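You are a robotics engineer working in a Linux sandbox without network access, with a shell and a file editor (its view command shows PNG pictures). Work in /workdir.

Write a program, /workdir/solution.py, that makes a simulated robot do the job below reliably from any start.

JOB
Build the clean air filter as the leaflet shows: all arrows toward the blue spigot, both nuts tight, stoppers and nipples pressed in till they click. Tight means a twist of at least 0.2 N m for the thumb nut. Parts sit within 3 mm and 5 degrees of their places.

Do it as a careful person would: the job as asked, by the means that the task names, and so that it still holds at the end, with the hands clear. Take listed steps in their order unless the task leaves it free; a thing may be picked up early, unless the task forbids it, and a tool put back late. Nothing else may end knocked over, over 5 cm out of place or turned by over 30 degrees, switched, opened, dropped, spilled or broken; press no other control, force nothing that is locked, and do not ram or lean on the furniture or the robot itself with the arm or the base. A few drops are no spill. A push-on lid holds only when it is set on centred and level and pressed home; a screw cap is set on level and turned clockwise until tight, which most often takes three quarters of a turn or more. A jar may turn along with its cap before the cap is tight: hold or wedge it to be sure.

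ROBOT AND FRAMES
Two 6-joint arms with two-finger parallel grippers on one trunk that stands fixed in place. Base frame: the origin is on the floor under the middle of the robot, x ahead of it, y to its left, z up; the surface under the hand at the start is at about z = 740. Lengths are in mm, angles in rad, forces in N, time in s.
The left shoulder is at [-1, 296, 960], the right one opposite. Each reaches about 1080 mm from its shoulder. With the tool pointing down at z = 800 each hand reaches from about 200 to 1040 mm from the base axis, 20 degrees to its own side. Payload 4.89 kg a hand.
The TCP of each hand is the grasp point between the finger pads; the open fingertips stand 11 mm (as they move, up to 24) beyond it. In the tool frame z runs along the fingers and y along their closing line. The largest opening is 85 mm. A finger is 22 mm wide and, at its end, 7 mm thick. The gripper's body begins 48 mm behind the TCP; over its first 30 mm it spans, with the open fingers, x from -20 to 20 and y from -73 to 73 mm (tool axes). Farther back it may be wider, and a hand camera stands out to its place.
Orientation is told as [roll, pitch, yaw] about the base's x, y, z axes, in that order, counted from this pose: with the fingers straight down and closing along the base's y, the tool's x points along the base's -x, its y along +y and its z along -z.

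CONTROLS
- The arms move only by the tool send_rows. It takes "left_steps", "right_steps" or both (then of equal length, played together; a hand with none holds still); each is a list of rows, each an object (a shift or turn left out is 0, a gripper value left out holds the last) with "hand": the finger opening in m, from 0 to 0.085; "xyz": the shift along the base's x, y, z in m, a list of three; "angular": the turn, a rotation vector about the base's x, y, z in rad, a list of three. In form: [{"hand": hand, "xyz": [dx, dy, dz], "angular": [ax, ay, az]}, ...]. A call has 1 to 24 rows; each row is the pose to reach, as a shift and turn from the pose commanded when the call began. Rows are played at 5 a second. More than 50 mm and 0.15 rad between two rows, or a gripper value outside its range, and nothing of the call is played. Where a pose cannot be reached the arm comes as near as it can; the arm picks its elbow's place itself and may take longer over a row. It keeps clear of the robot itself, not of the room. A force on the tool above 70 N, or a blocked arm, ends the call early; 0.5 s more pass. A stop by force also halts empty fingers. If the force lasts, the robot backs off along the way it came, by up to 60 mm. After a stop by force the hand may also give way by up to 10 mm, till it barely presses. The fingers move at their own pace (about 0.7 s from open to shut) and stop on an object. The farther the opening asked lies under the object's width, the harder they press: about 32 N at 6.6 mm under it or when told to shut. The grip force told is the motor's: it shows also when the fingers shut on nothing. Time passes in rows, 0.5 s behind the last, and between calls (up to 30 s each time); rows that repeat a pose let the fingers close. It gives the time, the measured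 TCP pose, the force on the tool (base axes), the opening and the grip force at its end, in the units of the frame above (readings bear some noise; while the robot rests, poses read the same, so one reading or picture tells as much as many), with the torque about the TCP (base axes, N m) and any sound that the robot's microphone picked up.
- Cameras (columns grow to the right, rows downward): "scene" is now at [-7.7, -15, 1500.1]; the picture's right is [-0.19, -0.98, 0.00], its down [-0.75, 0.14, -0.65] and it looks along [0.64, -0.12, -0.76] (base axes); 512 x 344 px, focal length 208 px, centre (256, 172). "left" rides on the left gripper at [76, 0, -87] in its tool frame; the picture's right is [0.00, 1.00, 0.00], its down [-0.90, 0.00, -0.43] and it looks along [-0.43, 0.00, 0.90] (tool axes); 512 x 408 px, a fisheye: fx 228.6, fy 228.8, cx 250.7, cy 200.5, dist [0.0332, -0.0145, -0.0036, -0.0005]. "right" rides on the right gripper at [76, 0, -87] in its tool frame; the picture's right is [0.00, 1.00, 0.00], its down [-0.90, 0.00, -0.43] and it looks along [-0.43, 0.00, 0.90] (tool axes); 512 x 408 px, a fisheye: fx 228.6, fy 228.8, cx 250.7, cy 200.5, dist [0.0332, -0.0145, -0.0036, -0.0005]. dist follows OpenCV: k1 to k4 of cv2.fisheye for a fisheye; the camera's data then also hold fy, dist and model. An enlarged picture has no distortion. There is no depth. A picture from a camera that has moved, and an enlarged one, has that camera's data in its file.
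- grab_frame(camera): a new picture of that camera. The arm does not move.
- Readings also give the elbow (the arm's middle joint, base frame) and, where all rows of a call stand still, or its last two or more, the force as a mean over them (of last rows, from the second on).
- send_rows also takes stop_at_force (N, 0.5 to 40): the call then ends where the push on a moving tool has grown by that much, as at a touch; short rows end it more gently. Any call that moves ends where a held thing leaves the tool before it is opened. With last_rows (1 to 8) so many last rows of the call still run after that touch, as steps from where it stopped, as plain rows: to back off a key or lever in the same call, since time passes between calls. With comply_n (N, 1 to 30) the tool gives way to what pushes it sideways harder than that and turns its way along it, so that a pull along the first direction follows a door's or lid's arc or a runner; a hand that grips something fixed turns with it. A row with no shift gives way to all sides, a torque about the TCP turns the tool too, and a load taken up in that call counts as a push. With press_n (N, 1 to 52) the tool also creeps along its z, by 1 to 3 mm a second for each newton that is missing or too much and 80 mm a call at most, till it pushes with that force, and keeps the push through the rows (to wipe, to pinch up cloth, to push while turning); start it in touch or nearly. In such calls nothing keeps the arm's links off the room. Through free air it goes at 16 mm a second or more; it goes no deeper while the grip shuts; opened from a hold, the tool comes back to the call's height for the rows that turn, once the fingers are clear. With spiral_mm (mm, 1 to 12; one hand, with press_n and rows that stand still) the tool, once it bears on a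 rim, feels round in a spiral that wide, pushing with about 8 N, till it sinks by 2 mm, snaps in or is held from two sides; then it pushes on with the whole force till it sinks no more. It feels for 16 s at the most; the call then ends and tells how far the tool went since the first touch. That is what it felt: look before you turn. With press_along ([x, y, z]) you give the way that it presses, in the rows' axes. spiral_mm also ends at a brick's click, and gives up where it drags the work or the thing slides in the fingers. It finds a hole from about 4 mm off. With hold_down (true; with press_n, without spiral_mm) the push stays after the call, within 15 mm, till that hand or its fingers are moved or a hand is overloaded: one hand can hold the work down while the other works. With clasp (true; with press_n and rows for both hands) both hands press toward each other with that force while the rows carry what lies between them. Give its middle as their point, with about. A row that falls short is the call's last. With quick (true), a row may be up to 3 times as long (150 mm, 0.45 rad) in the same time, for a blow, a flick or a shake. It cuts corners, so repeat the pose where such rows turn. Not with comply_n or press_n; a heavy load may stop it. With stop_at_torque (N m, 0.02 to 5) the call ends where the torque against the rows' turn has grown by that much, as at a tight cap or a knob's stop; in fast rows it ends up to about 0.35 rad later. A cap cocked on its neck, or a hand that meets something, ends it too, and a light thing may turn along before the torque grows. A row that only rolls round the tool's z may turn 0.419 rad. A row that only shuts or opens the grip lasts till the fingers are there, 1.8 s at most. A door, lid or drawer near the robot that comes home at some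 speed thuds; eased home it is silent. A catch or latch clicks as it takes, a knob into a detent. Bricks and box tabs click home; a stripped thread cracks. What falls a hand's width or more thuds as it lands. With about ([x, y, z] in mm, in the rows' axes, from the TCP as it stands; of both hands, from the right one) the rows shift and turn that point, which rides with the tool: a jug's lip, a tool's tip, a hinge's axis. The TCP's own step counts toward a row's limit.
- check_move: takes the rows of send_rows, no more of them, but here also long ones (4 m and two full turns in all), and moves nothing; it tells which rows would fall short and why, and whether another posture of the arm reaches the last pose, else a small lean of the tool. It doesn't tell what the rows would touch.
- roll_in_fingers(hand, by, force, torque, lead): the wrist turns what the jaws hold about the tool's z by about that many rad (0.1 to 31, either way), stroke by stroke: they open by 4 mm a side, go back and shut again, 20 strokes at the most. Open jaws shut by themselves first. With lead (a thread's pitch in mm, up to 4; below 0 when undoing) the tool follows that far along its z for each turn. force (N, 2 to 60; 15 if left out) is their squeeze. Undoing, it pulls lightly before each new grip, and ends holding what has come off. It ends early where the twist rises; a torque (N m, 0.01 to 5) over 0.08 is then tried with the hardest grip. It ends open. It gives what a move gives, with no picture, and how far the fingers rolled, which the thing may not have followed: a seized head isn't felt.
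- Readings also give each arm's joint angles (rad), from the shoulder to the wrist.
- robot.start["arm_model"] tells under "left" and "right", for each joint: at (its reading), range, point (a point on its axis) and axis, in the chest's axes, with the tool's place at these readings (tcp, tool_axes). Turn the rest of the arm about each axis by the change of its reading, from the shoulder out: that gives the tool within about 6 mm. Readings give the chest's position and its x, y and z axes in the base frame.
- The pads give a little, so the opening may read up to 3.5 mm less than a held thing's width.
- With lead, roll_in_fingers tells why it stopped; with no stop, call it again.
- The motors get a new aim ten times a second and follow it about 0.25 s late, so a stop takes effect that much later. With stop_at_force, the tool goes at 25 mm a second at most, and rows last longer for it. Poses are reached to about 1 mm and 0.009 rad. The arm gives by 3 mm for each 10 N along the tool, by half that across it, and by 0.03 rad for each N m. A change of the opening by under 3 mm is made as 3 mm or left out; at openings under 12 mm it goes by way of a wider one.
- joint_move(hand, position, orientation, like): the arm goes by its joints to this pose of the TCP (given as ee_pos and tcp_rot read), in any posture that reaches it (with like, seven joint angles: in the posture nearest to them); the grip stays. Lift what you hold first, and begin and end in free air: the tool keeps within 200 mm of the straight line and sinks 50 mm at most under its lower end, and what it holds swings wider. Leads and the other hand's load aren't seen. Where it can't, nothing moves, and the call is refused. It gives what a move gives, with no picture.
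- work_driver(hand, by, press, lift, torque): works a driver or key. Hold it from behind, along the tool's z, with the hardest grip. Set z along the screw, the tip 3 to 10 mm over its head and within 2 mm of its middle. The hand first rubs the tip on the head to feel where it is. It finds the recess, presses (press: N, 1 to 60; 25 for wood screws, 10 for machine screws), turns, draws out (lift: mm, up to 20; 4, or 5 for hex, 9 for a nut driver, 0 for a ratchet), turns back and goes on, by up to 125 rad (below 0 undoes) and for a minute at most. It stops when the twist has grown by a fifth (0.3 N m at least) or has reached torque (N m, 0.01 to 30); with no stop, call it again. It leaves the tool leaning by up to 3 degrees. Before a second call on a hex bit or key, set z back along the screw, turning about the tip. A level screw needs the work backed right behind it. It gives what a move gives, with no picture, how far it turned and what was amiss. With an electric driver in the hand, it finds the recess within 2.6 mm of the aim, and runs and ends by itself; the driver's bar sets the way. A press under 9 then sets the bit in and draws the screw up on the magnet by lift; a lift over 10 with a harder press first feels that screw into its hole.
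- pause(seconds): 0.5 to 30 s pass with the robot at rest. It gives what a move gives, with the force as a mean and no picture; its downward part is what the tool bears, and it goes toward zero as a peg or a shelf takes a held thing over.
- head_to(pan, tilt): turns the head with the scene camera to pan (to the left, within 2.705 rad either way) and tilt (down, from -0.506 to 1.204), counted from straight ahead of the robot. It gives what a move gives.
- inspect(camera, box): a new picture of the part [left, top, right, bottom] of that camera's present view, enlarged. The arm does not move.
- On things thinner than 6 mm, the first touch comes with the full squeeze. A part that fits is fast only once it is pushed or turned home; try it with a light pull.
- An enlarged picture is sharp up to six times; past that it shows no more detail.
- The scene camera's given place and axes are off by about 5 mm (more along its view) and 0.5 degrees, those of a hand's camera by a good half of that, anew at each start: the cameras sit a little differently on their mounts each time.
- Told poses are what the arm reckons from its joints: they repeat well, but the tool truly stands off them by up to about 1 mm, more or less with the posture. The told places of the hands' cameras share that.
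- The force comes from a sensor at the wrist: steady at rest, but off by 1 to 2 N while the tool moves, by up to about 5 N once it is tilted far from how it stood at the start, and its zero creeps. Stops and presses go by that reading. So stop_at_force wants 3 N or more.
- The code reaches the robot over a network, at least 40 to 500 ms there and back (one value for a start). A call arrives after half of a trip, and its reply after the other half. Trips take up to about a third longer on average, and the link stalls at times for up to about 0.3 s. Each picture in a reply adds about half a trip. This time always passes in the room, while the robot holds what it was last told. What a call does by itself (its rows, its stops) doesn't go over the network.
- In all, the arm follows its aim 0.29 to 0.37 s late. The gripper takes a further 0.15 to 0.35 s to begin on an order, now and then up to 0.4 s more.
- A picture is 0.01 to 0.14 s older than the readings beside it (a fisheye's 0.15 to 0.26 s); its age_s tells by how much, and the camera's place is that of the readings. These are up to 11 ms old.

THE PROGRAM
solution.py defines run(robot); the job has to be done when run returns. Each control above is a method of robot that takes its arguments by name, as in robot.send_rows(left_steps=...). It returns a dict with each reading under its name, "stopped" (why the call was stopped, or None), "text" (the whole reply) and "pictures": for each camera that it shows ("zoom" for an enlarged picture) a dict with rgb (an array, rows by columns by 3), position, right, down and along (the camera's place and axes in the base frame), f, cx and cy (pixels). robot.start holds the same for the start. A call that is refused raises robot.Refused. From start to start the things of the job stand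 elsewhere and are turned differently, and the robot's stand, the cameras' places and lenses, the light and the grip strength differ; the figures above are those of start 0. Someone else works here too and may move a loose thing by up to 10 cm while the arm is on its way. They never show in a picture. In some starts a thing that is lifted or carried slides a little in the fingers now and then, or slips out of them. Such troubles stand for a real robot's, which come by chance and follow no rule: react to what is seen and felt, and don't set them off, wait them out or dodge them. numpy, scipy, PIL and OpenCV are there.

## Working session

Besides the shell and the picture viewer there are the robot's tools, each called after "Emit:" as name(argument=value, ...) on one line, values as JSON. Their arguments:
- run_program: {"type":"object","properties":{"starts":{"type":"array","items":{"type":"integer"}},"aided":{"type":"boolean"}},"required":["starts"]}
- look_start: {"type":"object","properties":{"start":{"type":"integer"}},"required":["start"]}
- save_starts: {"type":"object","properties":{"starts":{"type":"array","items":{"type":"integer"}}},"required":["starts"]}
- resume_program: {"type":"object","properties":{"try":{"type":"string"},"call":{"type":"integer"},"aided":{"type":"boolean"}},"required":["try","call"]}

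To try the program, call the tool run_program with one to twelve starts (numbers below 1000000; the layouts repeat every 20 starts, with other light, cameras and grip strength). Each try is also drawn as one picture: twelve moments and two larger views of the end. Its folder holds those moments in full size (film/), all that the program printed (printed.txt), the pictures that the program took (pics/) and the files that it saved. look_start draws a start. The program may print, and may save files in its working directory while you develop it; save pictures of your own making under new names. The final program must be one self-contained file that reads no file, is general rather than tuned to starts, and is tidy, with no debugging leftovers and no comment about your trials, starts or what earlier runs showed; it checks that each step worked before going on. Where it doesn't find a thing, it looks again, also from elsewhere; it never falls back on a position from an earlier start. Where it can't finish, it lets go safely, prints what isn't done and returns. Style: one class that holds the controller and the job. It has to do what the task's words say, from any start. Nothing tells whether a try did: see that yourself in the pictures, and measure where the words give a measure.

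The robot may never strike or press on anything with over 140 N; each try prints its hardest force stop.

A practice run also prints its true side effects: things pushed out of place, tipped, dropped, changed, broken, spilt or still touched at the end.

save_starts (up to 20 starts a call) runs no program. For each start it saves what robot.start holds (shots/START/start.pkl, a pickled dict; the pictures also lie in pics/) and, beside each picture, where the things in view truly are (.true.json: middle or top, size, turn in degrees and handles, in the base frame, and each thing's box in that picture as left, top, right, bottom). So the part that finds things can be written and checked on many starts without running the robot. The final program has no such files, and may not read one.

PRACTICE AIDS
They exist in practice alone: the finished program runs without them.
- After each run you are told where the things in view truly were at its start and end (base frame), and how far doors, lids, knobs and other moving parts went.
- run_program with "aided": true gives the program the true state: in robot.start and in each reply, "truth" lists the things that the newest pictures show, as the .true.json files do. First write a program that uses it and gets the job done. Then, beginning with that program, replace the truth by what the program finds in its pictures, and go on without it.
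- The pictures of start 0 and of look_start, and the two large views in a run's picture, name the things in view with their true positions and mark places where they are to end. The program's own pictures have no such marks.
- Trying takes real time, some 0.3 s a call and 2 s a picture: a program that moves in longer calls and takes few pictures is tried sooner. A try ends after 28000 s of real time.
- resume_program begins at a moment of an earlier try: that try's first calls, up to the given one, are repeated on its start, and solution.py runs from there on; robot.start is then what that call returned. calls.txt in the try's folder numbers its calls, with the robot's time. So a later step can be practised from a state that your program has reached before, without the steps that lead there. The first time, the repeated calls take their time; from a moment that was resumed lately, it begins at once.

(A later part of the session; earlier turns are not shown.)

```bash
cd /workdir && cat src/40_find.py src/45_grasps.py
```

```text
# ---------------------------------------------------------------- finding things

def find_fixtures(pics):
    """The poses of the table, the leaflet, the housing and the block, or None if one of them is in doubt."""
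    found = {"table": locate(pics, EDGES["table"], (700, -100), 850, TABLE_Z, 5.0, np.arange(-12, 12.5))}
    table = found["table"][0]
    if table is None:
        return None
    for kind, height in (("housing", 68), ("block", 16)):
        found[kind] = locate(pics, EDGES[kind], table[:2, 3] - (100, 0), 380, TABLE_Z + height, 2.5, np.arange(0, 180, 2))
    steps = [(x, y, 0, 0, 0, a) for x, y, a in product(range(-90, 91, 9), range(-135, 136, 9), range(-12, 13, 3))]
    leaflet, _ = best_of(pics[-2:], EDGES["leaflet"], table @ shift(130, 0, 4) @ turn(Y, 29), steps, 2.0)
    found["leaflet"] = fit(pics, EDGES["leaflet"], leaflet, reach=8)
    if min(score for _, score in found.values()) < 0.45:
        return None
    poses = {kind: pose for kind, (pose, _) in found.items()}
    return {**poses, "housing": red_to_blue(pics, "housing", poses["housing"])}


def red_to_blue(pics, kind, pose):
    """The pose of the housing or the cover, turned round if need be so that its red and blue marks fit."""
    def agreement(guess):
        marks = apply(guess, RED_AND_BLUE[kind])
        return sum(colours_at(pic, marks) @ [1, 0, -1] @ ([1, -1] * in_view(pic, marks)) for pic in pics)

    return max((pose, pose @ turn(Z, 180)), key=agreement)


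def fit_mount(pics, edges, poses):
    """Fits the error of a camera's mount together with the poses of the flat marks that its pictures show."""
    error, score = np.eye(4), 0.0
    for reach in (6.0, 2.0):
        boxes = [placed_boxes(poses[0], BOXES["housing"]) if i else [] for i in range(len(poses))]
        seen = [(pic, i, visible_edges(pic, edges[i], pose, boxes[i])) for pic in pics for i, pose in enumerate(poses)]
        seen = [view for view in seen if len(view[2]) > 15]
        if len(seen) < 4:
            return error, poses, 0.0

        def draw(x, seen=seen, error=error, poses=poses):
            mount = nudged(error, x[:6])
            return [draw_edges(Thing(**{**vars(pic), "pose": pic.pose @ mount}), rows, nudged(poses[i], x[6 + 6 * i:12 + 6 * i]))
                    for pic, i, rows in seen]

        x, score = adjust([view[0] for view in seen], draw, [3, 3, 4, 0.4, 0.4, 0.4] + [5, 5, 0.1, 0, 0, 2] * len(poses), reach)
        error, poses = nudged(error, x[:6]), [nudged(pose, x[6 + 6 * i:12 + 6 * i]) for i, pose in enumerate(poses)]
    return error, poses, score


def table_colour(pic, table, boxes):
    """The log colour of the bare table in a picture."""
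    ground = apply(table, [(x, y, 0) for x, y in product(range(-335, 340, 12), range(-485, 490, 12))])
    ground = ground[in_view(pic, ground, boxes)]
    return np.median(np.log(colours_at(pic, ground) + 2), 0) if len(ground) else np.full(3, np.nan)


def silhouette(pic, kind, pose):
    """The log colours of the pixels inside a turned part's outline, and of those just around it."""
    mask = np.zeros(pic.rgb.shape[:2], np.uint8)
    rings = [apply(pose, circle(r, z, 2)[:, :3]) for z, r in PROFILES[kind]]
    for pair in zip(rings, rings[1:]):
        cv2.fillConvexPoly(mask, cv2.convexHull(np.rint(project(pic, np.vstack(pair))).astype(np.int32)), 1)
    scale = pic.focal[0] / distance(pic.pose, pose)
    inside, outside = (cv2.distanceTransform(m, cv2.DIST_L2, 3) / scale for m in (mask, 1 - mask))
    return np.log(pic.rgb[inside > 1.2] + 2), np.log(pic.rgb[(outside > 1.2) & (outside < 4)] + 2)


def facing(pic, pose, points, normal):
    """How squarely the camera looks at points on a part's face: 1 from straight ahead, 0 from the side."""
    return unit(apply(inv(pose), pic.pose[:3, 3]) - np.mean(points, 0)) @ normal


def look_of(pic, kind, pose):
    """How a part looks, as in STEPS, and how well its colour fills its outline (0 to 1)."""
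    if kind == "cartridge":
        face = np.array([(x, y, 30) for x in (-6.3, 6.3) for y in (-24, -21, -9, -5, 0, 5, 10, 15, 20, 25)])
        arrow = [(x, -15.2, 30) for x in (-3, 0, 2)]
        on_top = facing(pic, pose, face, Z) > 0.3
        if not on_top:
            sides = [(apply(turn(X, a), face - (a != 180) * 2.5 * Z), apply(turn(X, a), Z)) for a in (90, 180, 270)]
            face = max(sides, key=lambda side: facing(pic, pose, *side))[0]
        colour, other = (np.median(np.log(colours_at(pic, apply(pose, points)) + 2), 0) for points in (face, arrow))
        contrast = other[1] - colour[1] if on_top else np.nan
        fill = float(not on_top or abs(contrast) > 0.2)
    else:
        inside, around = silhouette(pic, kind, pose)
        if min(len(inside), len(around)) < 10:
            return np.zeros(3), 0.0
        colour, other = np.median(inside, 0), np.median(around, 0)
        alike = [(np.abs(c - colour).sum(1) < np.abs(c - other).sum(1)).mean() for c in (inside, around)]
        contrast, fill = colour[1] - other[1], alike[0] - alike[1]
    return np.array([*tint_of(colour - pic.ground), contrast]), fill


def tint_of(colours):
    return colours[..., [0, 2]] - colours[..., [1]]


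def unlikeness(look, step):
    return np.linalg.norm(np.nan_to_num(look - step.look) * (1, 1, 0.5 if step.kind == "cartridge" else 0.25))


def middle_of(part):
    return apply(part.pose, MIDDLES[part.kind])


def recognised(pic, kind, pose, score):
    """The part at the pose, or None if the picture shows no such colours there."""
    look, fill = look_of(pic, kind, pose)
    if fill > 0.55 and min(unlikeness(look, step) for step in STEPS if step.kind == kind) < 0.6:
        return Thing(kind=kind, pose=pose, look=look, score=score * fill)
    return None


def turned_edges(edges, attitude, height):
    """The edges that a part in that attitude shows to a camera that high above it."""
    rows = edges(apply(inv(attitude), height * Z))
    return np.hstack([apply(attitude, rows[:, :3]), rows[:, 3:] @ attitude[:3, :3].T])


def find_parts(pic, middle, radius, boxes):
    """The small parts that rest on the table around the middle in their usual way."""
    parts = []
    for kind, height, yaw_step in (("cartridge", 60, 6), ("nut", 15, 360), ("stopper", 8, 10), ("nipple", 8, 8)):
        rest = RESTS[kind]
        rows = turned_edges(EDGES[kind], rest, 2000)
        plane = plane_edges([pic], middle, radius, TABLE_Z + height, 1.0, boxes)
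        for guess, _ in match(plane, rows[rows[:, 2] > height - 4], range(0, 360, yaw_step), 10):
            pose = shift(z=-height) @ guess @ rest
            for start in [pose, pose @ OVERTURNED[kind]] if kind in PROFILES else [pose]:
                pose, score = fit([pic], EDGES[kind], start, reach=1.5, boxes=boxes)
                if score > 0.45 and in_view(pic, apply(pose, part_points(kind)), boxes).mean() > 0.75:
                    parts.append(recognised(pic, kind, levelled(kind, pose), score))
    return distinct(filter(None, parts))


def distinct(parts):
    """Of parts that would overlap, only the one that was seen best."""
    kept = []
    for part in sorted(parts, key=lambda p: -p.score - (p.kind in ("cartridge", "cover"))):
        if not overlaps(part, kept):
            kept.append(part)
    return kept


def overlaps(part, others):
    return any(box_distances(middle_of(part)[None], boxes_of([other])).min() < 4 for other in others)


def levelled(kind, pose):
    """The pose without the slight tilt of a measurement; a round part is also spun till its y axis is level."""
    centred = pose @ shift(*MIDDLES[kind])
    if kind in PROFILES:
        centred = centred @ twist(Z * np.arctan2(-pose[2, 1], -pose[2, 0]))
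    steepest = centred[:3, np.abs(centred[2, :3]).argmax()]
    if abs(steepest[2]) > 0.9975:
        centred = swung(centred, steepest * np.sign(steepest[2]), Z)
    return centred @ inv(shift(*MIDDLES[kind]))


def right_way_round(pics, pose, boxes):
    """Of the four poses in which a cartridge fills the same space, the one that its arrow speaks for."""
    arrow = polyline(ARROW, 30, 0.7)

    def evidence(guess):
        views = [(pic, visible_edges(pic, lambda eye: arrow, guess, boxes), facing(pic, guess, arrow[:, :3], Z)) for pic in pics]
        return sum(square * (edge_response(pic, *draw_edges(pic, rows, guess), 2.0) - 0.25).sum()
                   for pic, rows, square in views if square > 0.2 and len(rows))

    return max((pose, *(pose @ turn(axis, 180) for axis in (X, Y, Z))), key=evidence)


# ---------------------------------------------------------------- finding a part that has fallen

OUTLINES = {**EDGES, "cartridge": lambda eye: cuboid_edges(CARTRIDGE_HALF, eye, 2.5)}


def novelty(pic, grid, boxes, step):
    """Weights for the edges on a grid: low where known things show, unless the step's colour shows there."""
    eye = pic.pose[:3, 3]
    known = hidden(eye + (grid - eye) * (TABLE_Z + 1 - eye[2]) / (grid[..., 2:] - eye[2]), eye, swollen(boxes, 2.5))
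    tint = tint_of(cv2.GaussianBlur(np.log(colours_at(pic, grid) + 8), (0, 0), 0.7) - pic.ground)
    own = np.linalg.norm(tint - step.look[:2], axis=-1) + 0.1 < np.linalg.norm(tint - (0.05, -0.05), axis=-1)
    return np.where(known & ~cv2.dilate(own.astype(np.uint8), np.ones((5, 5))).astype(bool), 0.4, 1.0)


def sightings(pic, step, middle, boxes):
    """Rough poses, in any attitude, in which the step's part would fit a picture from above; the best first."""
    if step.kind in PROFILES:
        sides, res, heights = [turn(X, a) for a in range(0, 181, 15)], 1.0, (12, 80)
    else:
        sides = [turn(X, a) @ turn(Z, b) for a in range(0, 91, 15) for b in np.arange(0, 180, 15 / np.sin(np.radians(a + 1)))]
        res, heights = 2.0, (12, 45, 85)
    found, eye = [], pic.pose[:3, 3]
    for height in heights:
        plane = plane_edges([pic], middle, 180, TABLE_Z + height, res)
        plane.field *= novelty(pic, plane.grid, boxes, step)
        for side in sides:
            side = side @ inv(shift(*MIDDLES[step.kind]))
            rows = turned_edges(OUTLINES[step.kind], side, 330)
            rows[:, :2] *= 330 / (330 - rows[:, 2:3])
            weight = np.sum(rows[:, 3:5] ** 2) ** -0.7 * len(rows)
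            found += [(score * weight, swung(guess, Z, eye - guess[:3, 3]) @ side)
                      for guess, score in match(plane, rows, range(0, 360, 12), 4)]
    return [pose for _, pose in sorted(found, key=lambda f: -f[0])[:400]]


def refit(pics, kind, pose, boxes, reach):
    """Like fit, with all six freedoms; a part that is mostly hidden scores less."""
    pose, score = fit(pics, OUTLINES[kind], pose, (4, 4, 4, 6, 6, 6), reach, boxes=boxes)
    seen = np.mean([in_view(pic, apply(pose, part_points(kind)), swollen(boxes, -3)).mean() for pic in pics])
    return pose, score * min(1.0, 0.55 + seen)


def polish(pics, kind, pose, boxes):
    """Refits a pose from starting points all around it, for as long as its score grows."""
    hops = [shift(*size * axis) for size in (3.5, -3.5) for axis in (X, Y, Z)]
    hops += [turn(axis, size) for size in (10, -10) for axis in (X, Y, Z)[:2 if kind in PROFILES else 3]]
    hops.append(OVERTURNED.get(kind, turn(X, 90)))
    best = refit(pics, kind, pose, boxes, 2.0)
    for _ in range(4):
        last, best = best, max(best, *(refit(pics, kind, best[0] @ hop, boxes, 2.0) for hop in hops), key=lambda f: f[1])
        if best[1] < last[1] + 0.02:
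            break
    return best


def find_fallen(pics, step, middle, things):
    """Likely poses of the step's part, in any attitude and on anything. The first picture is from above."""
    kind, boxes = step.kind, boxes_of(things)
    opaque = boxes_of(thing for thing in things if thing.kind != "cover")
    rough = []
    for pose in sightings(pics[0], step, middle, boxes):
        ray = unit(pics[0].pose[:3, 3] - pose[:3, 3])
        span = 40 if kind in PROFILES else 24
        pose, support = best_of(pics, OUTLINES[kind], pose, [(*ray * d, 0, 0, 0) for d in range(-span, span + 1, 3)], 3.0, boxes=opaque)
        if -12 < box_distances(apply(pose, part_points(kind)), boxes).min() < 15:
            rough.append((pose, support))
    fits = [refit(pics, kind, pose, opaque, 4.0) for pose, _ in sorted(rough, key=lambda r: -r[1])[:50]]
    parts = distinct(Thing(kind=kind, pose=pose, score=score) for pose, score in fits if score > 0.35)
    return list(filter(None, (identify(pics, part, things) for part in parts[:4])))


def identify(pics, part, things):
    """The part near a rough pose, as several pictures show it; None if there is none that rests on something."""
    kind, opaque = part.kind, boxes_of(thing for thing in things if thing.kind != "cover")
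    pose, score = polish(pics, kind, part.pose, opaque)
    pose = levelled(kind, right_way_round(pics, pose, opaque) if kind == "cartridge" else pose)
    points = apply(pose, part_points(kind))
    if score < 0.52 or not -5 < box_distances(points, boxes_of(things)).min() < 6:
        return None
    views = sorted(pics, key=lambda pic: -in_view(pic, points, swollen(opaque, -3)).mean() - 0.3 * facing(pic, pose, [Z], Z))
    return next(filter(None, (recognised(pic, kind, pose, score) for pic in views[:2])), None)
# ---------------------------------------------------------------- grasps

TILTS = (0, 15, -15, 30, -30, 40, -40, 50, -50)


def holds_of(kind, pose, cramped):
    """Lines to close the jaws along, each with the width, a cost, a point to aim at and how far to go beyond it.

    In cramped places a plug is also taken askew or off centre, which is good only for moving it out.
    """
    x, y, z = pose[:3, :3].T
    if kind == "cartridge":
        return [(x, 16, 0, apply(pose, 30 * Z), 19), (y, 55, 3, apply(pose, 30 * Z), 19)]
    if kind == "cover":
        return [(x, 36, 0, apply(pose, 22 * Z), 18)]
    if kind == "nut":
        return [(turn(Z, a)[:3, 0], 26, 0, apply(pose, 10 * Z), 5.5) for a in range(0, 180, 20)]
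    side, length = unit(np.cross(Z, z)), PROFILES[kind][-1][0] + 8
    head, middle = apply(pose, 7 * Z), apply(pose, (length / 2 - 8) * Z)
    if not cramped:
        return [(side, 16, 0, head, 7), (z, length, 5, middle, 7)]
    askew = [(turn(Z, a)[:3, :3] @ side, 16 + abs(a) / 8, abs(a) / 8, head + z * off, 7)
             for a, off in product((-38, -26, -13, 0, 13, 26, 38), (-5, 0, 5))]
    return askew + [(turn(Z, a)[:3, :3] @ z, length, 3 + abs(a) / 4, middle + side * off, 7)
                    for a, off in product((-12, 0, 12), (-5, 0, 5))]


def grasps_of(kind, pose, cramped=False):
    """Ways to grasp a part that rests at the pose: the tool's pose in the part's frame, and what each costs."""
    floor = apply(pose, part_points(kind))[:, 2].min() + (10 if kind == "cover" else 1)
    grasps = []
    for (across, width, cost, aim, depth), tilt in product(holds_of(kind, pose, cramped), TILTS):
        ahead = turn(across, tilt)[:3, :3] @ -Z
        sin, cos = abs(np.sin(np.radians(tilt))), np.cos(np.radians(tilt))
        tip, awkward = aim + ahead * min(depth, (aim[2] - floor - 11 * sin) / cos), abs(tilt) / 8
        if kind in PLUGS and not cramped and width == 16 and tilt > 0:
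            tip, awkward = apply(pose, (11 * cos - 2) * Z) + (11 * sin - 7) * Z, abs(tilt - 40) / 10
        for flip, (gap, tight) in product((1, -1), ((14, 0), (7, 2))):
            tool = shift(*(tip - fingertip(width) * ahead))
            tool[:3, :3] = np.stack([np.cross(flip * across, ahead), flip * across, ahead], 1)
            grasps.append(Thing(pose=inv(pose) @ tool, width=width, opening=width + gap, cost=cost + awkward + tight))
    return grasps


def spins(kind, pose):
    """The poses that are as good as this one for an upright part."""
    return [pose @ turn(Z, a) for a in range(0, 360, 20)] if kind in PROFILES else [pose]


def hover_over(pose, opening, load=None):
    """The tool pose above a grasp or a release from which the camera checks it."""
    return raised(shift(z=30) @ pose, TABLE_Z + 78, opening, load)


def lookout(kind, seat, grip, opening):
    """The tool pose above a seat from which the camera sees it past the held part, and not too flatly."""
    tool = seat @ inv(grip)
    tool = raised(shift(*-25 * tool[:2, 2]) @ tool, CRUISE_Z, opening, apply(grip, part_points(kind)))
    return shift(z=max(0.0, seat[2, 3] + 100 - (tool @ CAMERA)[2, 3])) @ tool


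def visit_cost(hand, pose, opening, boxes):
    """How tight it is for the hand to come straight down to the pose; infinite if it cannot."""
    if clearances(hand, pose[None], opening, boxes)[0] < 0.5:
        return np.inf
    top = raised(shift(z=70) @ pose, CRUISE_Z, opening)
    column = np.array([*(shift(z=z) @ pose for z in (6, 18, 35, 60)), top])
    gap = clearances(hand, column, opening, boxes).min()
    roll = abs(posture(hand, pose[None])[1][0])
    return np.inf if gap < 1.5 else max(0.0, 7 - gap) + 0.3 * roll


def release_cost(hand, kind, tool, width, boxes, seated):
    """Like visit_cost, for letting go of a part; a nut on its stud also needs the upright hand to turn."""
    if not seated:
        return visit_cost(hand, tool, width + 14, boxes)
    if kind == "nut":
        circling = np.array([tool @ turn(Z, a) for a in range(0, 360, 40)])
        gaps = clearances(hand, circling, width + 12, boxes)
        if tool[2, 2] > -0.9997 or gaps[gaps > -99].min(initial=99) < 0.5:
            return np.inf
    return visit_cost(hand, tool, width + 7, boxes)


def possible_picks(kind, pose, boxes, active, cramped=False):
    """The hands and grasps that can take a part from the pose, the best first."""
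    picks = [Thing(hand=hand, grasp=grasp, tool=pose @ grasp.pose,
                   cost=grasp.cost + 1.5 * (hand != active) + visit_cost(hand, pose @ grasp.pose, grasp.opening, boxes))
             for grasp, hand in product(grasps_of(kind, pose, cramped), SIDE)]
    return sorted((pick for pick in picks if pick.cost < np.inf), key=lambda pick: pick.cost)


def best_transfer(kind, picks, targets, boxes, room, seated):
    """The best of the picks for bringing a part to one of the target poses, or None."""
    best = Thing(cost=np.inf)
    for pick, target in product(picks, targets):
        hand, grasp = pick.hand, pick.grasp
        if pick.cost < best.cost - 0.3:
            tool = shift(z=4 * (seated and kind in PLUGS)) @ target @ grasp.pose
            cost = pick.cost + release_cost(hand, kind, tool, grasp.width, boxes, seated)
            if cost < best.cost:
                grip = inv(grasp.pose)
                end = lookout(kind, target, grip, grasp.width) if seated else tool
                if route(hand, pick.tool, end, grasp.width, room, apply(grip, part_points(kind))):
                    best = Thing(hand=hand, grasp=grasp, target=target, seated=seated, cost=cost)
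    return best if best.cost < np.inf else None


def free_spots(table, boxes, near):
    """Places on the table with much room around them, the best first."""
    spots = apply(table, [(x, y, 0) for x, y in product(range(-290, 60, 20), range(-360, 380, 20))])
    standing = [box for box in boxes if inv(box[0])[2, 3] > TABLE_Z]
    gap = box_distances(spots + 10 * Z, standing).min(0)
    merit = np.minimum(gap, 100) - 0.03 * np.linalg.norm(spots - near, axis=1) - 0.05 * np.linalg.norm(spots[:, :2] - (520, -50), axis=1)
    chosen = []
    for i in np.argsort(-merit):
        if gap[i] > 42 and all(np.linalg.norm(spots[i] - spot) > 70 for spot in chosen):
            chosen.append(spots[i])
    return chosen[:8]


def best_relay(kind, picks, targets, boxes, room, spots):
    """A transfer to a free place from which the part can then be brought to its seat, or None."""
    rest = next(rest for rest_kind, rest, *_ in RESTS if rest_kind == kind)
    for spot in spots:
        plans = []
        for yaw in [0] if kind == "nut" else range(0, 360, 45):
            laid = shift(*spot) @ turn(Z, yaw) @ rest
            first = best_transfer(kind, picks, [laid], boxes, room, False)
            second = first and best_transfer(kind, possible_picks(kind, laid, boxes, first.hand), targets, boxes, room, True)
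            if second:
                first.cost += second.cost
                plans.append(first)
        if plans:
            return min(plans, key=lambda plan: plan.cost)
    return None
```

```bash
cd /workdir && cat src/50_control.py src/60_job.py
```

```text
class FilterBuilder:
    """Drives the robot and builds the filter. A step that goes wrong raises RuntimeError."""

    def __init__(self, robot):
        self.robot = robot
        self.state = robot.start
        self.mount = {hand: np.eye(4) for hand in SIDE}
        self.active = "left"
        self.fixtures = {}
        self.loose = []
        self.fitted = []
        self.held = None
        self.last_seen = None

    # ------------------------------------------------------------ moving

    def call(self, control, **arguments):
        """Uses one of the robot's controls and keeps its readings. Returns why it stopped, or None."""
        self.state = getattr(self.robot, control)(**arguments)
        return self.state["stopped"]

    def tool(self, hand):
        pose = shift(*self.state[f"{hand}_ee_pos"])
        pose[:3, :3] = Rotation.from_euler("xyz", self.state[f"{hand}_tcp_rot"]).as_matrix()
        return pose @ TOOL_DOWN

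    def opening(self, hand):
        return self.state[f"{hand}_width"]

    def play(self, hand, poses, opening=None, **options):
        """Sends the poses as rows. Returns why the robot stopped, or None."""
        grip = {} if opening is None else {"hand": opening / 1000}
        base = self.tool(hand)
        for first in range(0, len(poses), 24):
            batch = poses[first:first + 24]
            rows = [{"xyz": ((pose - base)[:3, 3] / 1000).tolist(), "angular": rotvec_between(base, pose).tolist(), **grip}
                    for pose in batch]
            if self.call("send_rows", **{f"{hand}_steps": rows}, **options):
                break
            base = batch[-1]
        return self.state["stopped"]

    def glide(self, hand, goal, step=45.0, **options):
        return self.play(hand, [*sweep(hand, self.tool(hand), goal, step), goal], **options)

    def settle(self, hand, goal, opening=None):
        """Goes straight to a pose nearby and corrects what the arm leaves over."""
        for _ in range(3):
            stopped = self.glide(hand, goal, opening=opening)
            if stopped:
                raise RuntimeError(stopped)
            if distance(self.tool(hand), goal) < 0.6:
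                return

    def lower(self, hand, goal, force, beyond):
        """Goes straight down to a little beyond the goal, or until a touch. Returns the height left."""
        height = distance(self.tool(hand), goal)
        heights = [*np.linspace(height, 4, int(height / 20) + 2)[1:-1], *np.arange(min(height, 4), -beyond - 0.1, -2)]
        stopped = self.play(hand, [shift(z=z) @ goal for z in heights], stop_at_force=force)
        if stopped and "as was asked" not in stopped:
            raise RuntimeError(stopped)
        return self.tool(hand)[2, 3] - goal[2, 3]

    def rise(self, hand, height):
        self.glide(hand, shift(z=height) @ self.tool(hand), 25)

    def grip(self, hand, opening):
        self.call("send_rows", **{f"{hand}_steps": [{"hand": opening / 1000}]})
        return self.opening(hand)

    def obstacles(self, without=None):
        return boxes_of(thing for thing in (*self.fixtures.values(), *self.loose, *self.fitted) if thing is not without)

    def load(self, hand):
        """Points on the part that the hand holds, in the tool's frame."""
        return apply(self.held.grip, part_points(self.held.part.kind)) if self.held and self.held.hand == hand else None

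    def room(self):
        """What a travelling arm keeps clear of: the walls, the leaflet and a layer over everything on the table."""
        table, leaflet = self.fixtures["table"], self.fixtures["leaflet"]
        return boxes_of([table, leaflet]) + placed_boxes(table.pose, [(-350, 350, -500, 500, 0, CRUISE_Z - TABLE_Z - 14)])

    def move(self, hand, goal, opening=None):
        for _ in range(3):
            rows = route(hand, self.tool(hand), goal, max(opening or 0, self.opening(hand)), self.room(), self.load(hand))
            stopped = self.play(hand, rows, opening) if rows else f"the {hand} arm has no clear way"
            if stopped:
                raise RuntimeError(stopped)
            if distance(self.tool(hand), goal) < 3 and degrees_between(self.tool(hand), goal) < 2:
                return
        raise RuntimeError(f"the {hand} arm falls short")

    def travel(self, hand, goal, opening=None):
        """Moves one hand to the goal, with the other one out of its way."""
        for other in set(SIDE) - {hand}:
            if distance(self.tool(other), PARK[other]) > 20:
                self.move(other, PARK[other])
        self.active = hand
        self.move(hand, goal, opening)

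    # ------------------------------------------------------------ looking

    def snap(self, hand, point=None, radius=None):
        """A picture from the hand's camera: all that it sees, or enlarged around a point."""
        tool = self.tool(hand)
        if point is None:
            shot = self.robot.grab_frame(camera=hand)["pictures"][hand]
        else:
            lens = picture_of(self.robot.start["pictures"][hand])
            lens.pose = tool @ CAMERA @ self.mount[hand]
            half = np.clip(lens.focal[0] * np.arctan(radius / np.linalg.norm(lens.pose[:3, 3] - point)), 30, 200)
            middle = np.clip(project(lens, point), half, np.array(lens.rgb.shape[1::-1]) - half)
            box = [round(value) for value in (*(middle - half), *(middle + half))]
            shot = self.robot.inspect(camera=hand, box=box)["pictures"]["zoom"]
        return picture_of(shot, self.mount[hand], tool, self.opening(hand))

    def go_view(self, point, range_, hands=tuple(SIDE), yaws=range(-135, 181, 45), leans=(0, 15, 30)):
        """Brings a camera to where it looks at the point from that far. Returns its hand, or None."""
        boxes, options = self.obstacles(), []
        leaflet = boxes_of([self.fixtures["leaflet"]])
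        for hand in hands:
            views = list(product(yaws, leans))
            poses = np.array([shift(*point) @ turn(Z, yaw) @ turn(Y, -lean) @ shift(76 - 0.09 * range_, 0, range_ - 87)
                              @ TOOL_DOWN for yaw, lean in views])
            rolls = posture(hand, np.array([self.tool(hand), *poses]))[1]
            for pose, (_, lean), roll, gap in zip(poses, views, rolls[1:], clearances(hand, poses, 85, boxes)):
                if gap > 15 and not hidden(np.asarray(point, float), (pose @ CAMERA)[:3, 3], leaflet):
                    options.append((lean + 4 * abs(roll - rolls[0]) + 10 * (hand != self.active), hand, pose))
        if not options:
            return None
        _, hand, pose = min(options, key=lambda option: option[0])
        self.travel(hand, pose, 85)
        return hand

    def find_room(self):
        """Finds the table, the leaflet, the housing and the block from high above."""
        pics = [picture_of(self.robot.start["pictures"][hand], tool=self.tool(hand)) for hand in SIDE]
        for ahead, pitch in ((440, 15), (540, 10), (400, 25)):
            for hand, y in (("left", 200), ("right", -290)):
                self.glide(hand, shift(ahead, y, 1200) @ turn(Y, -pitch) @ TOOL_DOWN, opening=85)
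            pics += [self.snap(hand) for hand in SIDE]
            found = find_fixtures(pics)
            if found:
                self.fixtures = {kind: Thing(kind=kind, pose=pose) for kind, pose in found.items()}
                return
        raise RuntimeError("the table, the leaflet or the housing was not found")

    def calibrate(self, hand):
        """Measures how the hand's camera sits on its mount, by looking at the housing and the block from all sides."""
        marks = [self.fixtures["housing"], self.fixtures["block"]]
        point = (marks[0].pose[:3, 3] + marks[1].pose[:3, 3]) / 2 + 50 * SIDE[hand] * Y
        views = [((-135, -90), 15, 250), ((0,), 30, 270), ((0,), 0, 190), ((90,), 15, 230), ((135, 160), 0, 270)]
        pics = [self.snap(hand) for yaws, lean, range_ in views
                if self.go_view(point, range_, [hand], np.multiply(yaws, SIDE[hand]), [lean])]
        error, poses, score = fit_mount(pics, [EDGES[mark.kind] for mark in marks], [mark.pose for mark in marks])
        if score < 0.5:
            raise RuntimeError(f"the {hand} camera could not be calibrated")
        self.mount[hand] = self.mount[hand] @ error
        for mark, pose in zip(marks, poses):
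            mark.pose = pose

    def relocate(self, thing, point):
        """Looks around a point for the housing or the cover. Tells whether it was found."""
        hand = self.go_view(np.array([*point[:2], TABLE_Z]), 330)
        if hand is None:
            return False
        pics, z = [self.snap(hand)], TABLE_Z + (68 if thing.kind == "housing" else 8)
        pose, score = locate(pics, EDGES[thing.kind], point, 330, z, 1.5, np.arange(0, 360, 1.5))
        self.note("relocate", thing.kind, score, pose, pose)
        if score < 0.45:
            return False
        thing.pose = red_to_blue(pics, thing.kind, pose)
        return True

    def search_points(self, near):
        """Places on the table to look at, the nearest first, and then again from between them."""
        table = self.fixtures["table"].pose
        for xs, ys in (((-230, 0), (-360, -120, 120, 360)), ((200,), (-360, 360)), ((-280, -115, 90), range(-420, 421, 210))):
            points = list(apply(table, [(x, y, 0) for x, y in product(xs, ys)]))
            while points:
                near = points.pop(np.argmin([np.linalg.norm(point - near) for point in points]))
                yield near

    def observe(self, point):
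        """Looks down on a part of the table and notes the small parts there."""
        hand = self.go_view(point, 380)
        if hand:
            pic = self.snap(hand, point, 180)
            boxes = boxes_of(thing for thing in (*self.fixtures.values(), *self.loose, *self.fitted) if thing.kind in LARGE)
            seen = find_parts(pic, point, 220, table_colour(pic, self.fixtures["table"].pose, boxes), boxes)
            self.loose = distinct(self.loose + seen)

    def wanted(self):
        return STEPS[len(self.fitted):]

    def named_parts(self):
        """Pairs the steps still to do with the loose parts that look most like theirs."""
        steps = self.wanted()
        costs = np.array([[unlikeness(part.look, step) - 0.2 * part.score if part.kind == step.kind else 9.0
                           for part in self.loose] + [0.5] * len(steps) for step in steps])
        return [(steps[i], self.loose[j]) for i, j in zip(*linear_sum_assignment(costs)) if j < len(self.loose)]

    def survey(self):
        """Looks for the parts that are not accounted for, first where one was last seen."""
        near = np.array([*self.last_seen[:2], TABLE_Z])
        if any(step.kind == "cover" for step in self.wanted()) and all(part.kind != "cover" for part in self.loose):
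            cover = Thing(kind="cover", look=np.zeros(3), score=1.0)
            front = apply(self.fixtures["table"].pose, [(-240, y, 0) for y in (0, -200, 200)])
            if any(self.relocate(cover, point) for point in (*front, near)):
                self.loose.append(cover)
        for point in (near, *self.search_points(near)):
            if len(self.named_parts()) == len(self.wanted()):
                return
            self.observe(point)

    def forget(self, part):
        self.loose = [other for other in self.loose if other is not part]
        self.last_seen = middle_of(part)

    def confirm(self, hand, part):
        """Takes a close look at a loose part and corrects its pose."""
        pic = self.snap(hand) if part.kind == "cover" else self.snap(hand, middle_of(part), 45)
        guesses = [part.pose] + [part.pose @ shift(z=14) @ turn(Y, 180)] * (part.kind in PLUGS)
        fits = [track([pic], EDGES[part.kind], guess, (9, 9, 0, 0, 0, 12), boxes=self.obstacles(part)) for guess in guesses]
        pose, score = max(fits, key=lambda f: f[1])
        self.note("confirm", part.kind, score, pose, part.pose)
        if score < 0.45:
            self.forget(part)
            raise RuntimeError("it is no longer where it was")
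        part.pose = pose

    def seat_of(self, step):
        return self.fixtures["housing"].pose @ step.seat

    def move_filter(self, change):
        for thing in (self.fixtures["housing"], *self.fitted):
            thing.pose = change @ thing.pose

    def measure_seat(self, hand, step):
        """Corrects the filter's pose from a picture of the housing, or of the cover on it. Tells whether it is there."""
        mark = next((part for part in self.fitted if part.kind == "cover"), self.fixtures["housing"])
        pic = self.snap(hand, self.seat_of(step)[:3, 3], 90) if mark.kind == "cover" else self.snap(hand)
        opaque = [part for part in self.fitted if part.kind in PROFILES]
        if self.held and step.kind != "cover":
            opaque.append(Thing(kind=step.kind, pose=self.tool(hand) @ self.held.grip))
        pose, score = track([pic], EDGES[mark.kind], mark.pose, (6, 6, 0, 0, 0, 1), boxes=boxes_of(opaque))
        self.note("seat", mark.kind, score, pose, mark.pose)
        if score > 0.4:
            self.move_filter(pose @ inv(mark.pose))
        return score > 0.4

    def measure_grip(self):
        """Corrects the pose of the held part in the hand."""
        hand, kind = self.held.hand, self.held.part.kind
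        tool = self.tool(hand)
        pose, sight = tool @ self.held.grip, (tool @ turn(Y, -35))[:3, :3]
        pic = self.snap(hand) if kind == "cover" else self.snap(hand, apply(pose, MIDDLES[kind]), 45 if kind == "cartridge" else 28)
        found, score = track([pic], EDGES[kind], pose, (6, 1.5, 4, 1, 12, 1) if kind in PLUGS else (10, 1.5, 12, 2, 16, 2), sight)
        self.note("grip", kind, score, inv(tool) @ found, self.held.grip)
        if score > 0.45:
            self.held.grip = inv(tool) @ found
        return score > 0.45

    def sees_seated(self, hand, step):
        """Whether the hand's camera shows the step's part on its seat."""
        seat = self.seat_of(step)
        pic = self.snap(hand) if step.kind == "cover" else self.snap(hand, apply(seat, MIDDLES[step.kind]), 45)
        boxes = boxes_of([self.fixtures["housing"]]) if step.kind == "cartridge" else ()
        pose, score = fit([pic], EDGES[step.kind], seat, (1.5, 1.5, 0.3, 0, 0, 0.5), boxes=boxes)
        self.note("seated", step.kind, score, pose, seat)
        return score > 0.35 and distance(pose, seat) < 3.5

    # ------------------------------------------------------------ handling

    def plan(self, part, step):
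        """How to get the part to its seat: at once, or by way of a free place on the table."""
        boxes, room, targets = self.obstacles(part), self.room(), spins(part.kind, self.seat_of(step))
        picks = possible_picks(part.kind, part.pose, boxes, self.active)
        plan = best_transfer(part.kind, picks, targets, boxes, room, True)
        if plan is None and part.kind != "cover":
            picks = picks or possible_picks(part.kind, part.pose, boxes, self.active, cramped=True)
            spots = free_spots(self.fixtures["table"].pose, boxes, part.pose[:3, 3])
            plan = best_relay(part.kind, picks, targets, boxes, room, spots)
        if plan is None:
            self.loose = []
            raise RuntimeError("no way to take it was found")
        return plan

    def pick_up(self, part, step):
        """Takes a loose part. Returns the plan that it was taken for."""
        for _ in range(3):
            plan, planned = self.plan(part, step), part.pose
            hand, grasp = plan.hand, plan.grasp
            self.travel(hand, hover_over(part.pose @ grasp.pose, grasp.opening), max(grasp.opening, 50))
            self.confirm(hand, part)
            if distance(planned, part.pose) < 4 and degrees_between(planned, part.pose) < 12:
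                break
        goal = part.pose @ grasp.pose
        self.settle(hand, shift(z=self.tool(hand)[2, 3] - goal[2, 3]) @ goal, grasp.opening)
        self.forget(part)
        if self.lower(hand, goal, 6, beyond=0) > 2.5:
            raise RuntimeError("the fingers met something on their way down")
        width = self.grip(hand, 0)
        self.note("grasp", part.kind, width, self.tool(hand), goal)
        if abs(width - grasp.width) > 5:
            self.grip(hand, grasp.opening)
            raise RuntimeError("the fingers did not close on it")
        self.held = Thing(hand=hand, part=part, grip=inv(self.tool(hand)) @ part.pose, width=width)
        self.rise(hand, 30)
        self.check_hold()
        return plan

    def check_hold(self):
        hand = self.held.hand
        if self.opening(hand) < self.held.width - 6:
            self.held, self.last_seen = None, self.tool(hand)[:3, 3]
            raise RuntimeError("it slipped out of the fingers")

    def let_go(self, gap):
        hand, self.held = self.held.hand, None
        self.grip(hand, min(self.opening(hand) + gap, 85))

    def set_down(self, target):
        """Puts the held part on the table."""
        held, hand = self.held, self.held.hand
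        self.travel(hand, hover_over(target @ inv(held.grip), held.width, self.load(hand)))
        self.check_hold()
        self.measure_grip()
        goal = target @ inv(held.grip)
        self.settle(hand, shift(z=self.tool(hand)[2, 3] - goal[2, 3]) @ goal)
        self.lower(hand, goal, 4, beyond=4)
        self.let_go(14)
        self.rise(hand, 60)
        held.part.pose = target
        self.loose.append(held.part)

    def insert(self, step, target):
        """Brings the held part down onto its seat; where it does not go in, it is measured anew and tried a little aside."""
        held, hand, housing = self.held, self.held.hand, self.fixtures["housing"]
        seat = inv(housing.pose) @ target
        for x, y in ((0, 0), (0, 0), (0, 0), (1, 0), (-1, 0), (0, 1), (0, -1), (2, 0), (-2, 0), (0, 2), (0, -2)):
            self.travel(hand, lookout(step.kind, housing.pose @ seat, held.grip, held.width))
            self.check_hold()
            if not self.measure_seat(hand, step):
                raise RuntimeError("the housing is not where it was")
            if not self.measure_grip():
                raise RuntimeError("it is not seen between the fingers")
            goal = housing.pose @ shift(x, y, STANDOFF[step.kind]) @ seat @ inv(held.grip)
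            if step.kind == "nut" and degrees_between(goal, upright(goal)) < 4:
                goal = upright(goal)
            if release_cost(hand, step.kind, shift(z=3.5) @ goal, held.width - 2, self.obstacles(), True) == np.inf:
                raise RuntimeError("it has slid too far in the fingers")
            self.glide(hand, shift(z=self.tool(hand)[2, 3] - goal[2, 3]) @ goal)
            self.settle(hand, shift(z=ENTRY[step.kind] + 7) @ goal)
            left = self.lower(hand, goal, 7, beyond=4)
            self.note("insert", step.kind, left, self.tool(hand), goal)
            self.check_hold()
            if left < 2.5:
                return
        raise RuntimeError("it would not go in")

    def tighten(self, step):
        """Screws down the nut that the hand holds on its stud."""
        hand = self.held.hand
        home = (self.seat_of(step) @ inv(self.held.grip))[2, 3]
        start = self.tool(hand)
        self.play(hand, [start] * 3, press_n=8)
        self.held = None
        for _ in range(6):
            self.call("roll_in_fingers", hand=hand, by=31, lead=1.25, torque=0.33)
            height = self.tool(hand)[2, 3] - home
            self.note("roll", "nut", height, self.tool(hand), start)
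            if "rose to the torque" in self.state["text"] and height > -2.5:
                return
            if height < -1:
                self.rise(hand, -height)
        raise RuntimeError("it did not get tight")

    def press_home(self, step):
        """Presses a plug that stands in its hole with the closed fingertips, till it clicks."""
        top, boxes = self.seat_of(step) @ shift(z=PROFILES[step.kind][-1][0] + fingertip(0)), self.obstacles()
        options = [(visit_cost(hand, pose, 0, boxes) + 3 * (hand != self.active), hand, pose)
                   for hand in SIDE for pose in (top @ turn(Z, a) @ TOOL_DOWN for a in range(0, 360, 30))]
        _, hand, goal = min(options, key=lambda option: option[0])
        self.travel(hand, shift(z=40) @ goal, 0)
        if not self.sees_seated(hand, step):
            raise RuntimeError("it does not stand in its hole")
        for force in (28, 38):
            self.settle(hand, shift(z=8) @ goal)
            stopped = self.play(hand, [shift(z=z) @ goal for z in np.arange(6, -16, -1.5)], stop_at_force=force)
            clicked, height = "snap" in self.state["text"], self.tool(hand)[2, 3] - goal[2, 3]
            self.note("press", step.kind, clicked, self.tool(hand), goal)
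            self.rise(hand, 20)
            if clicked:
                return
        if not stopped or height > 1:
            raise RuntimeError("it did not click")

    def place(self, step):
        """Fetches the step's part. Tells whether it is on its seat now, or has only been moved to a better place."""
        if len(self.named_parts()) < len(self.wanted()):
            self.survey()
        parts = [part for named, part in self.named_parts() if named.name == step.name]
        if not parts:
            raise RuntimeError("it was not found")
        plan = self.pick_up(min(parts, key=lambda part: distance(part.pose, self.seat_of(step))), step)
        if plan.seated:
            self.insert(step, plan.target)
        else:
            self.set_down(plan.target)
        return plan.seated

    def fasten(self, step):
        """Tightens, presses or just lets go of the part on its seat, and checks the result."""
        hand = self.active
        if self.held:
            self.tighten(step) if step.kind == "nut" else self.let_go(7)
            self.rise(hand, 45)
        if step.kind in PLUGS:
            self.press_home(step)
        elif not self.sees_seated(hand, step):
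            raise RuntimeError("it is not seen in its place")

    def recover(self, step):
        """After a failed attempt, puts back what is still held and looks at the filter. Tells whether the part is in it."""
        hand, housing = self.active, self.fixtures["housing"]
        self.rise(hand, 30)
        if self.held and self.opening(hand) > self.held.width - 6:
            self.set_down(self.held.part.pose)
        elif self.held:
            self.held, self.last_seen = None, self.tool(hand)[:3, 3]
        hand = self.go_view(self.seat_of(step)[:3, 3], 200)
        if hand and self.measure_seat(hand, step):
            return step.kind != "nut" and self.sees_seated(hand, step)
        found = Thing(kind="housing")
        if self.relocate(found, housing.pose[:3, 3]):
            self.move_filter(found.pose @ inv(housing.pose))
        return False

    def do_step(self, step):
        """Works on a step till it is done, looking anew after each attempt that went wrong."""
        troubled = False
        for _ in range(10):
            try:
                if (troubled and self.recover(step)) or self.place(step):
                    self.fasten(step)
                    self.fitted.append(Thing(kind=step.kind, pose=self.seat_of(step)))
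                    return
                troubled = False
            except (RuntimeError, self.robot.Refused) as trouble:
                self.trouble(step, trouble)
                troubled = True
        raise RuntimeError(f"gave up on the {step.name}")

    def trouble(self, step, trouble):
        print(f"{step.name}: {trouble}")

    def build(self):
        try:
            self.find_room()
            for hand in SIDE:
                self.calibrate(hand)
            self.last_seen = apply(self.fixtures["table"].pose, (-230, -360, 0))
            for step in STEPS:
                self.do_step(step)
        except (RuntimeError, self.robot.Refused) as trouble:
            print(trouble)
        for hand in SIDE:
            self.move(hand, PARK[hand], 85)
        print("Not done: " + ", ".join(step.name for step in self.wanted()) if self.wanted() else "The filter is built.")

    def note(self, *args):
        pass
```

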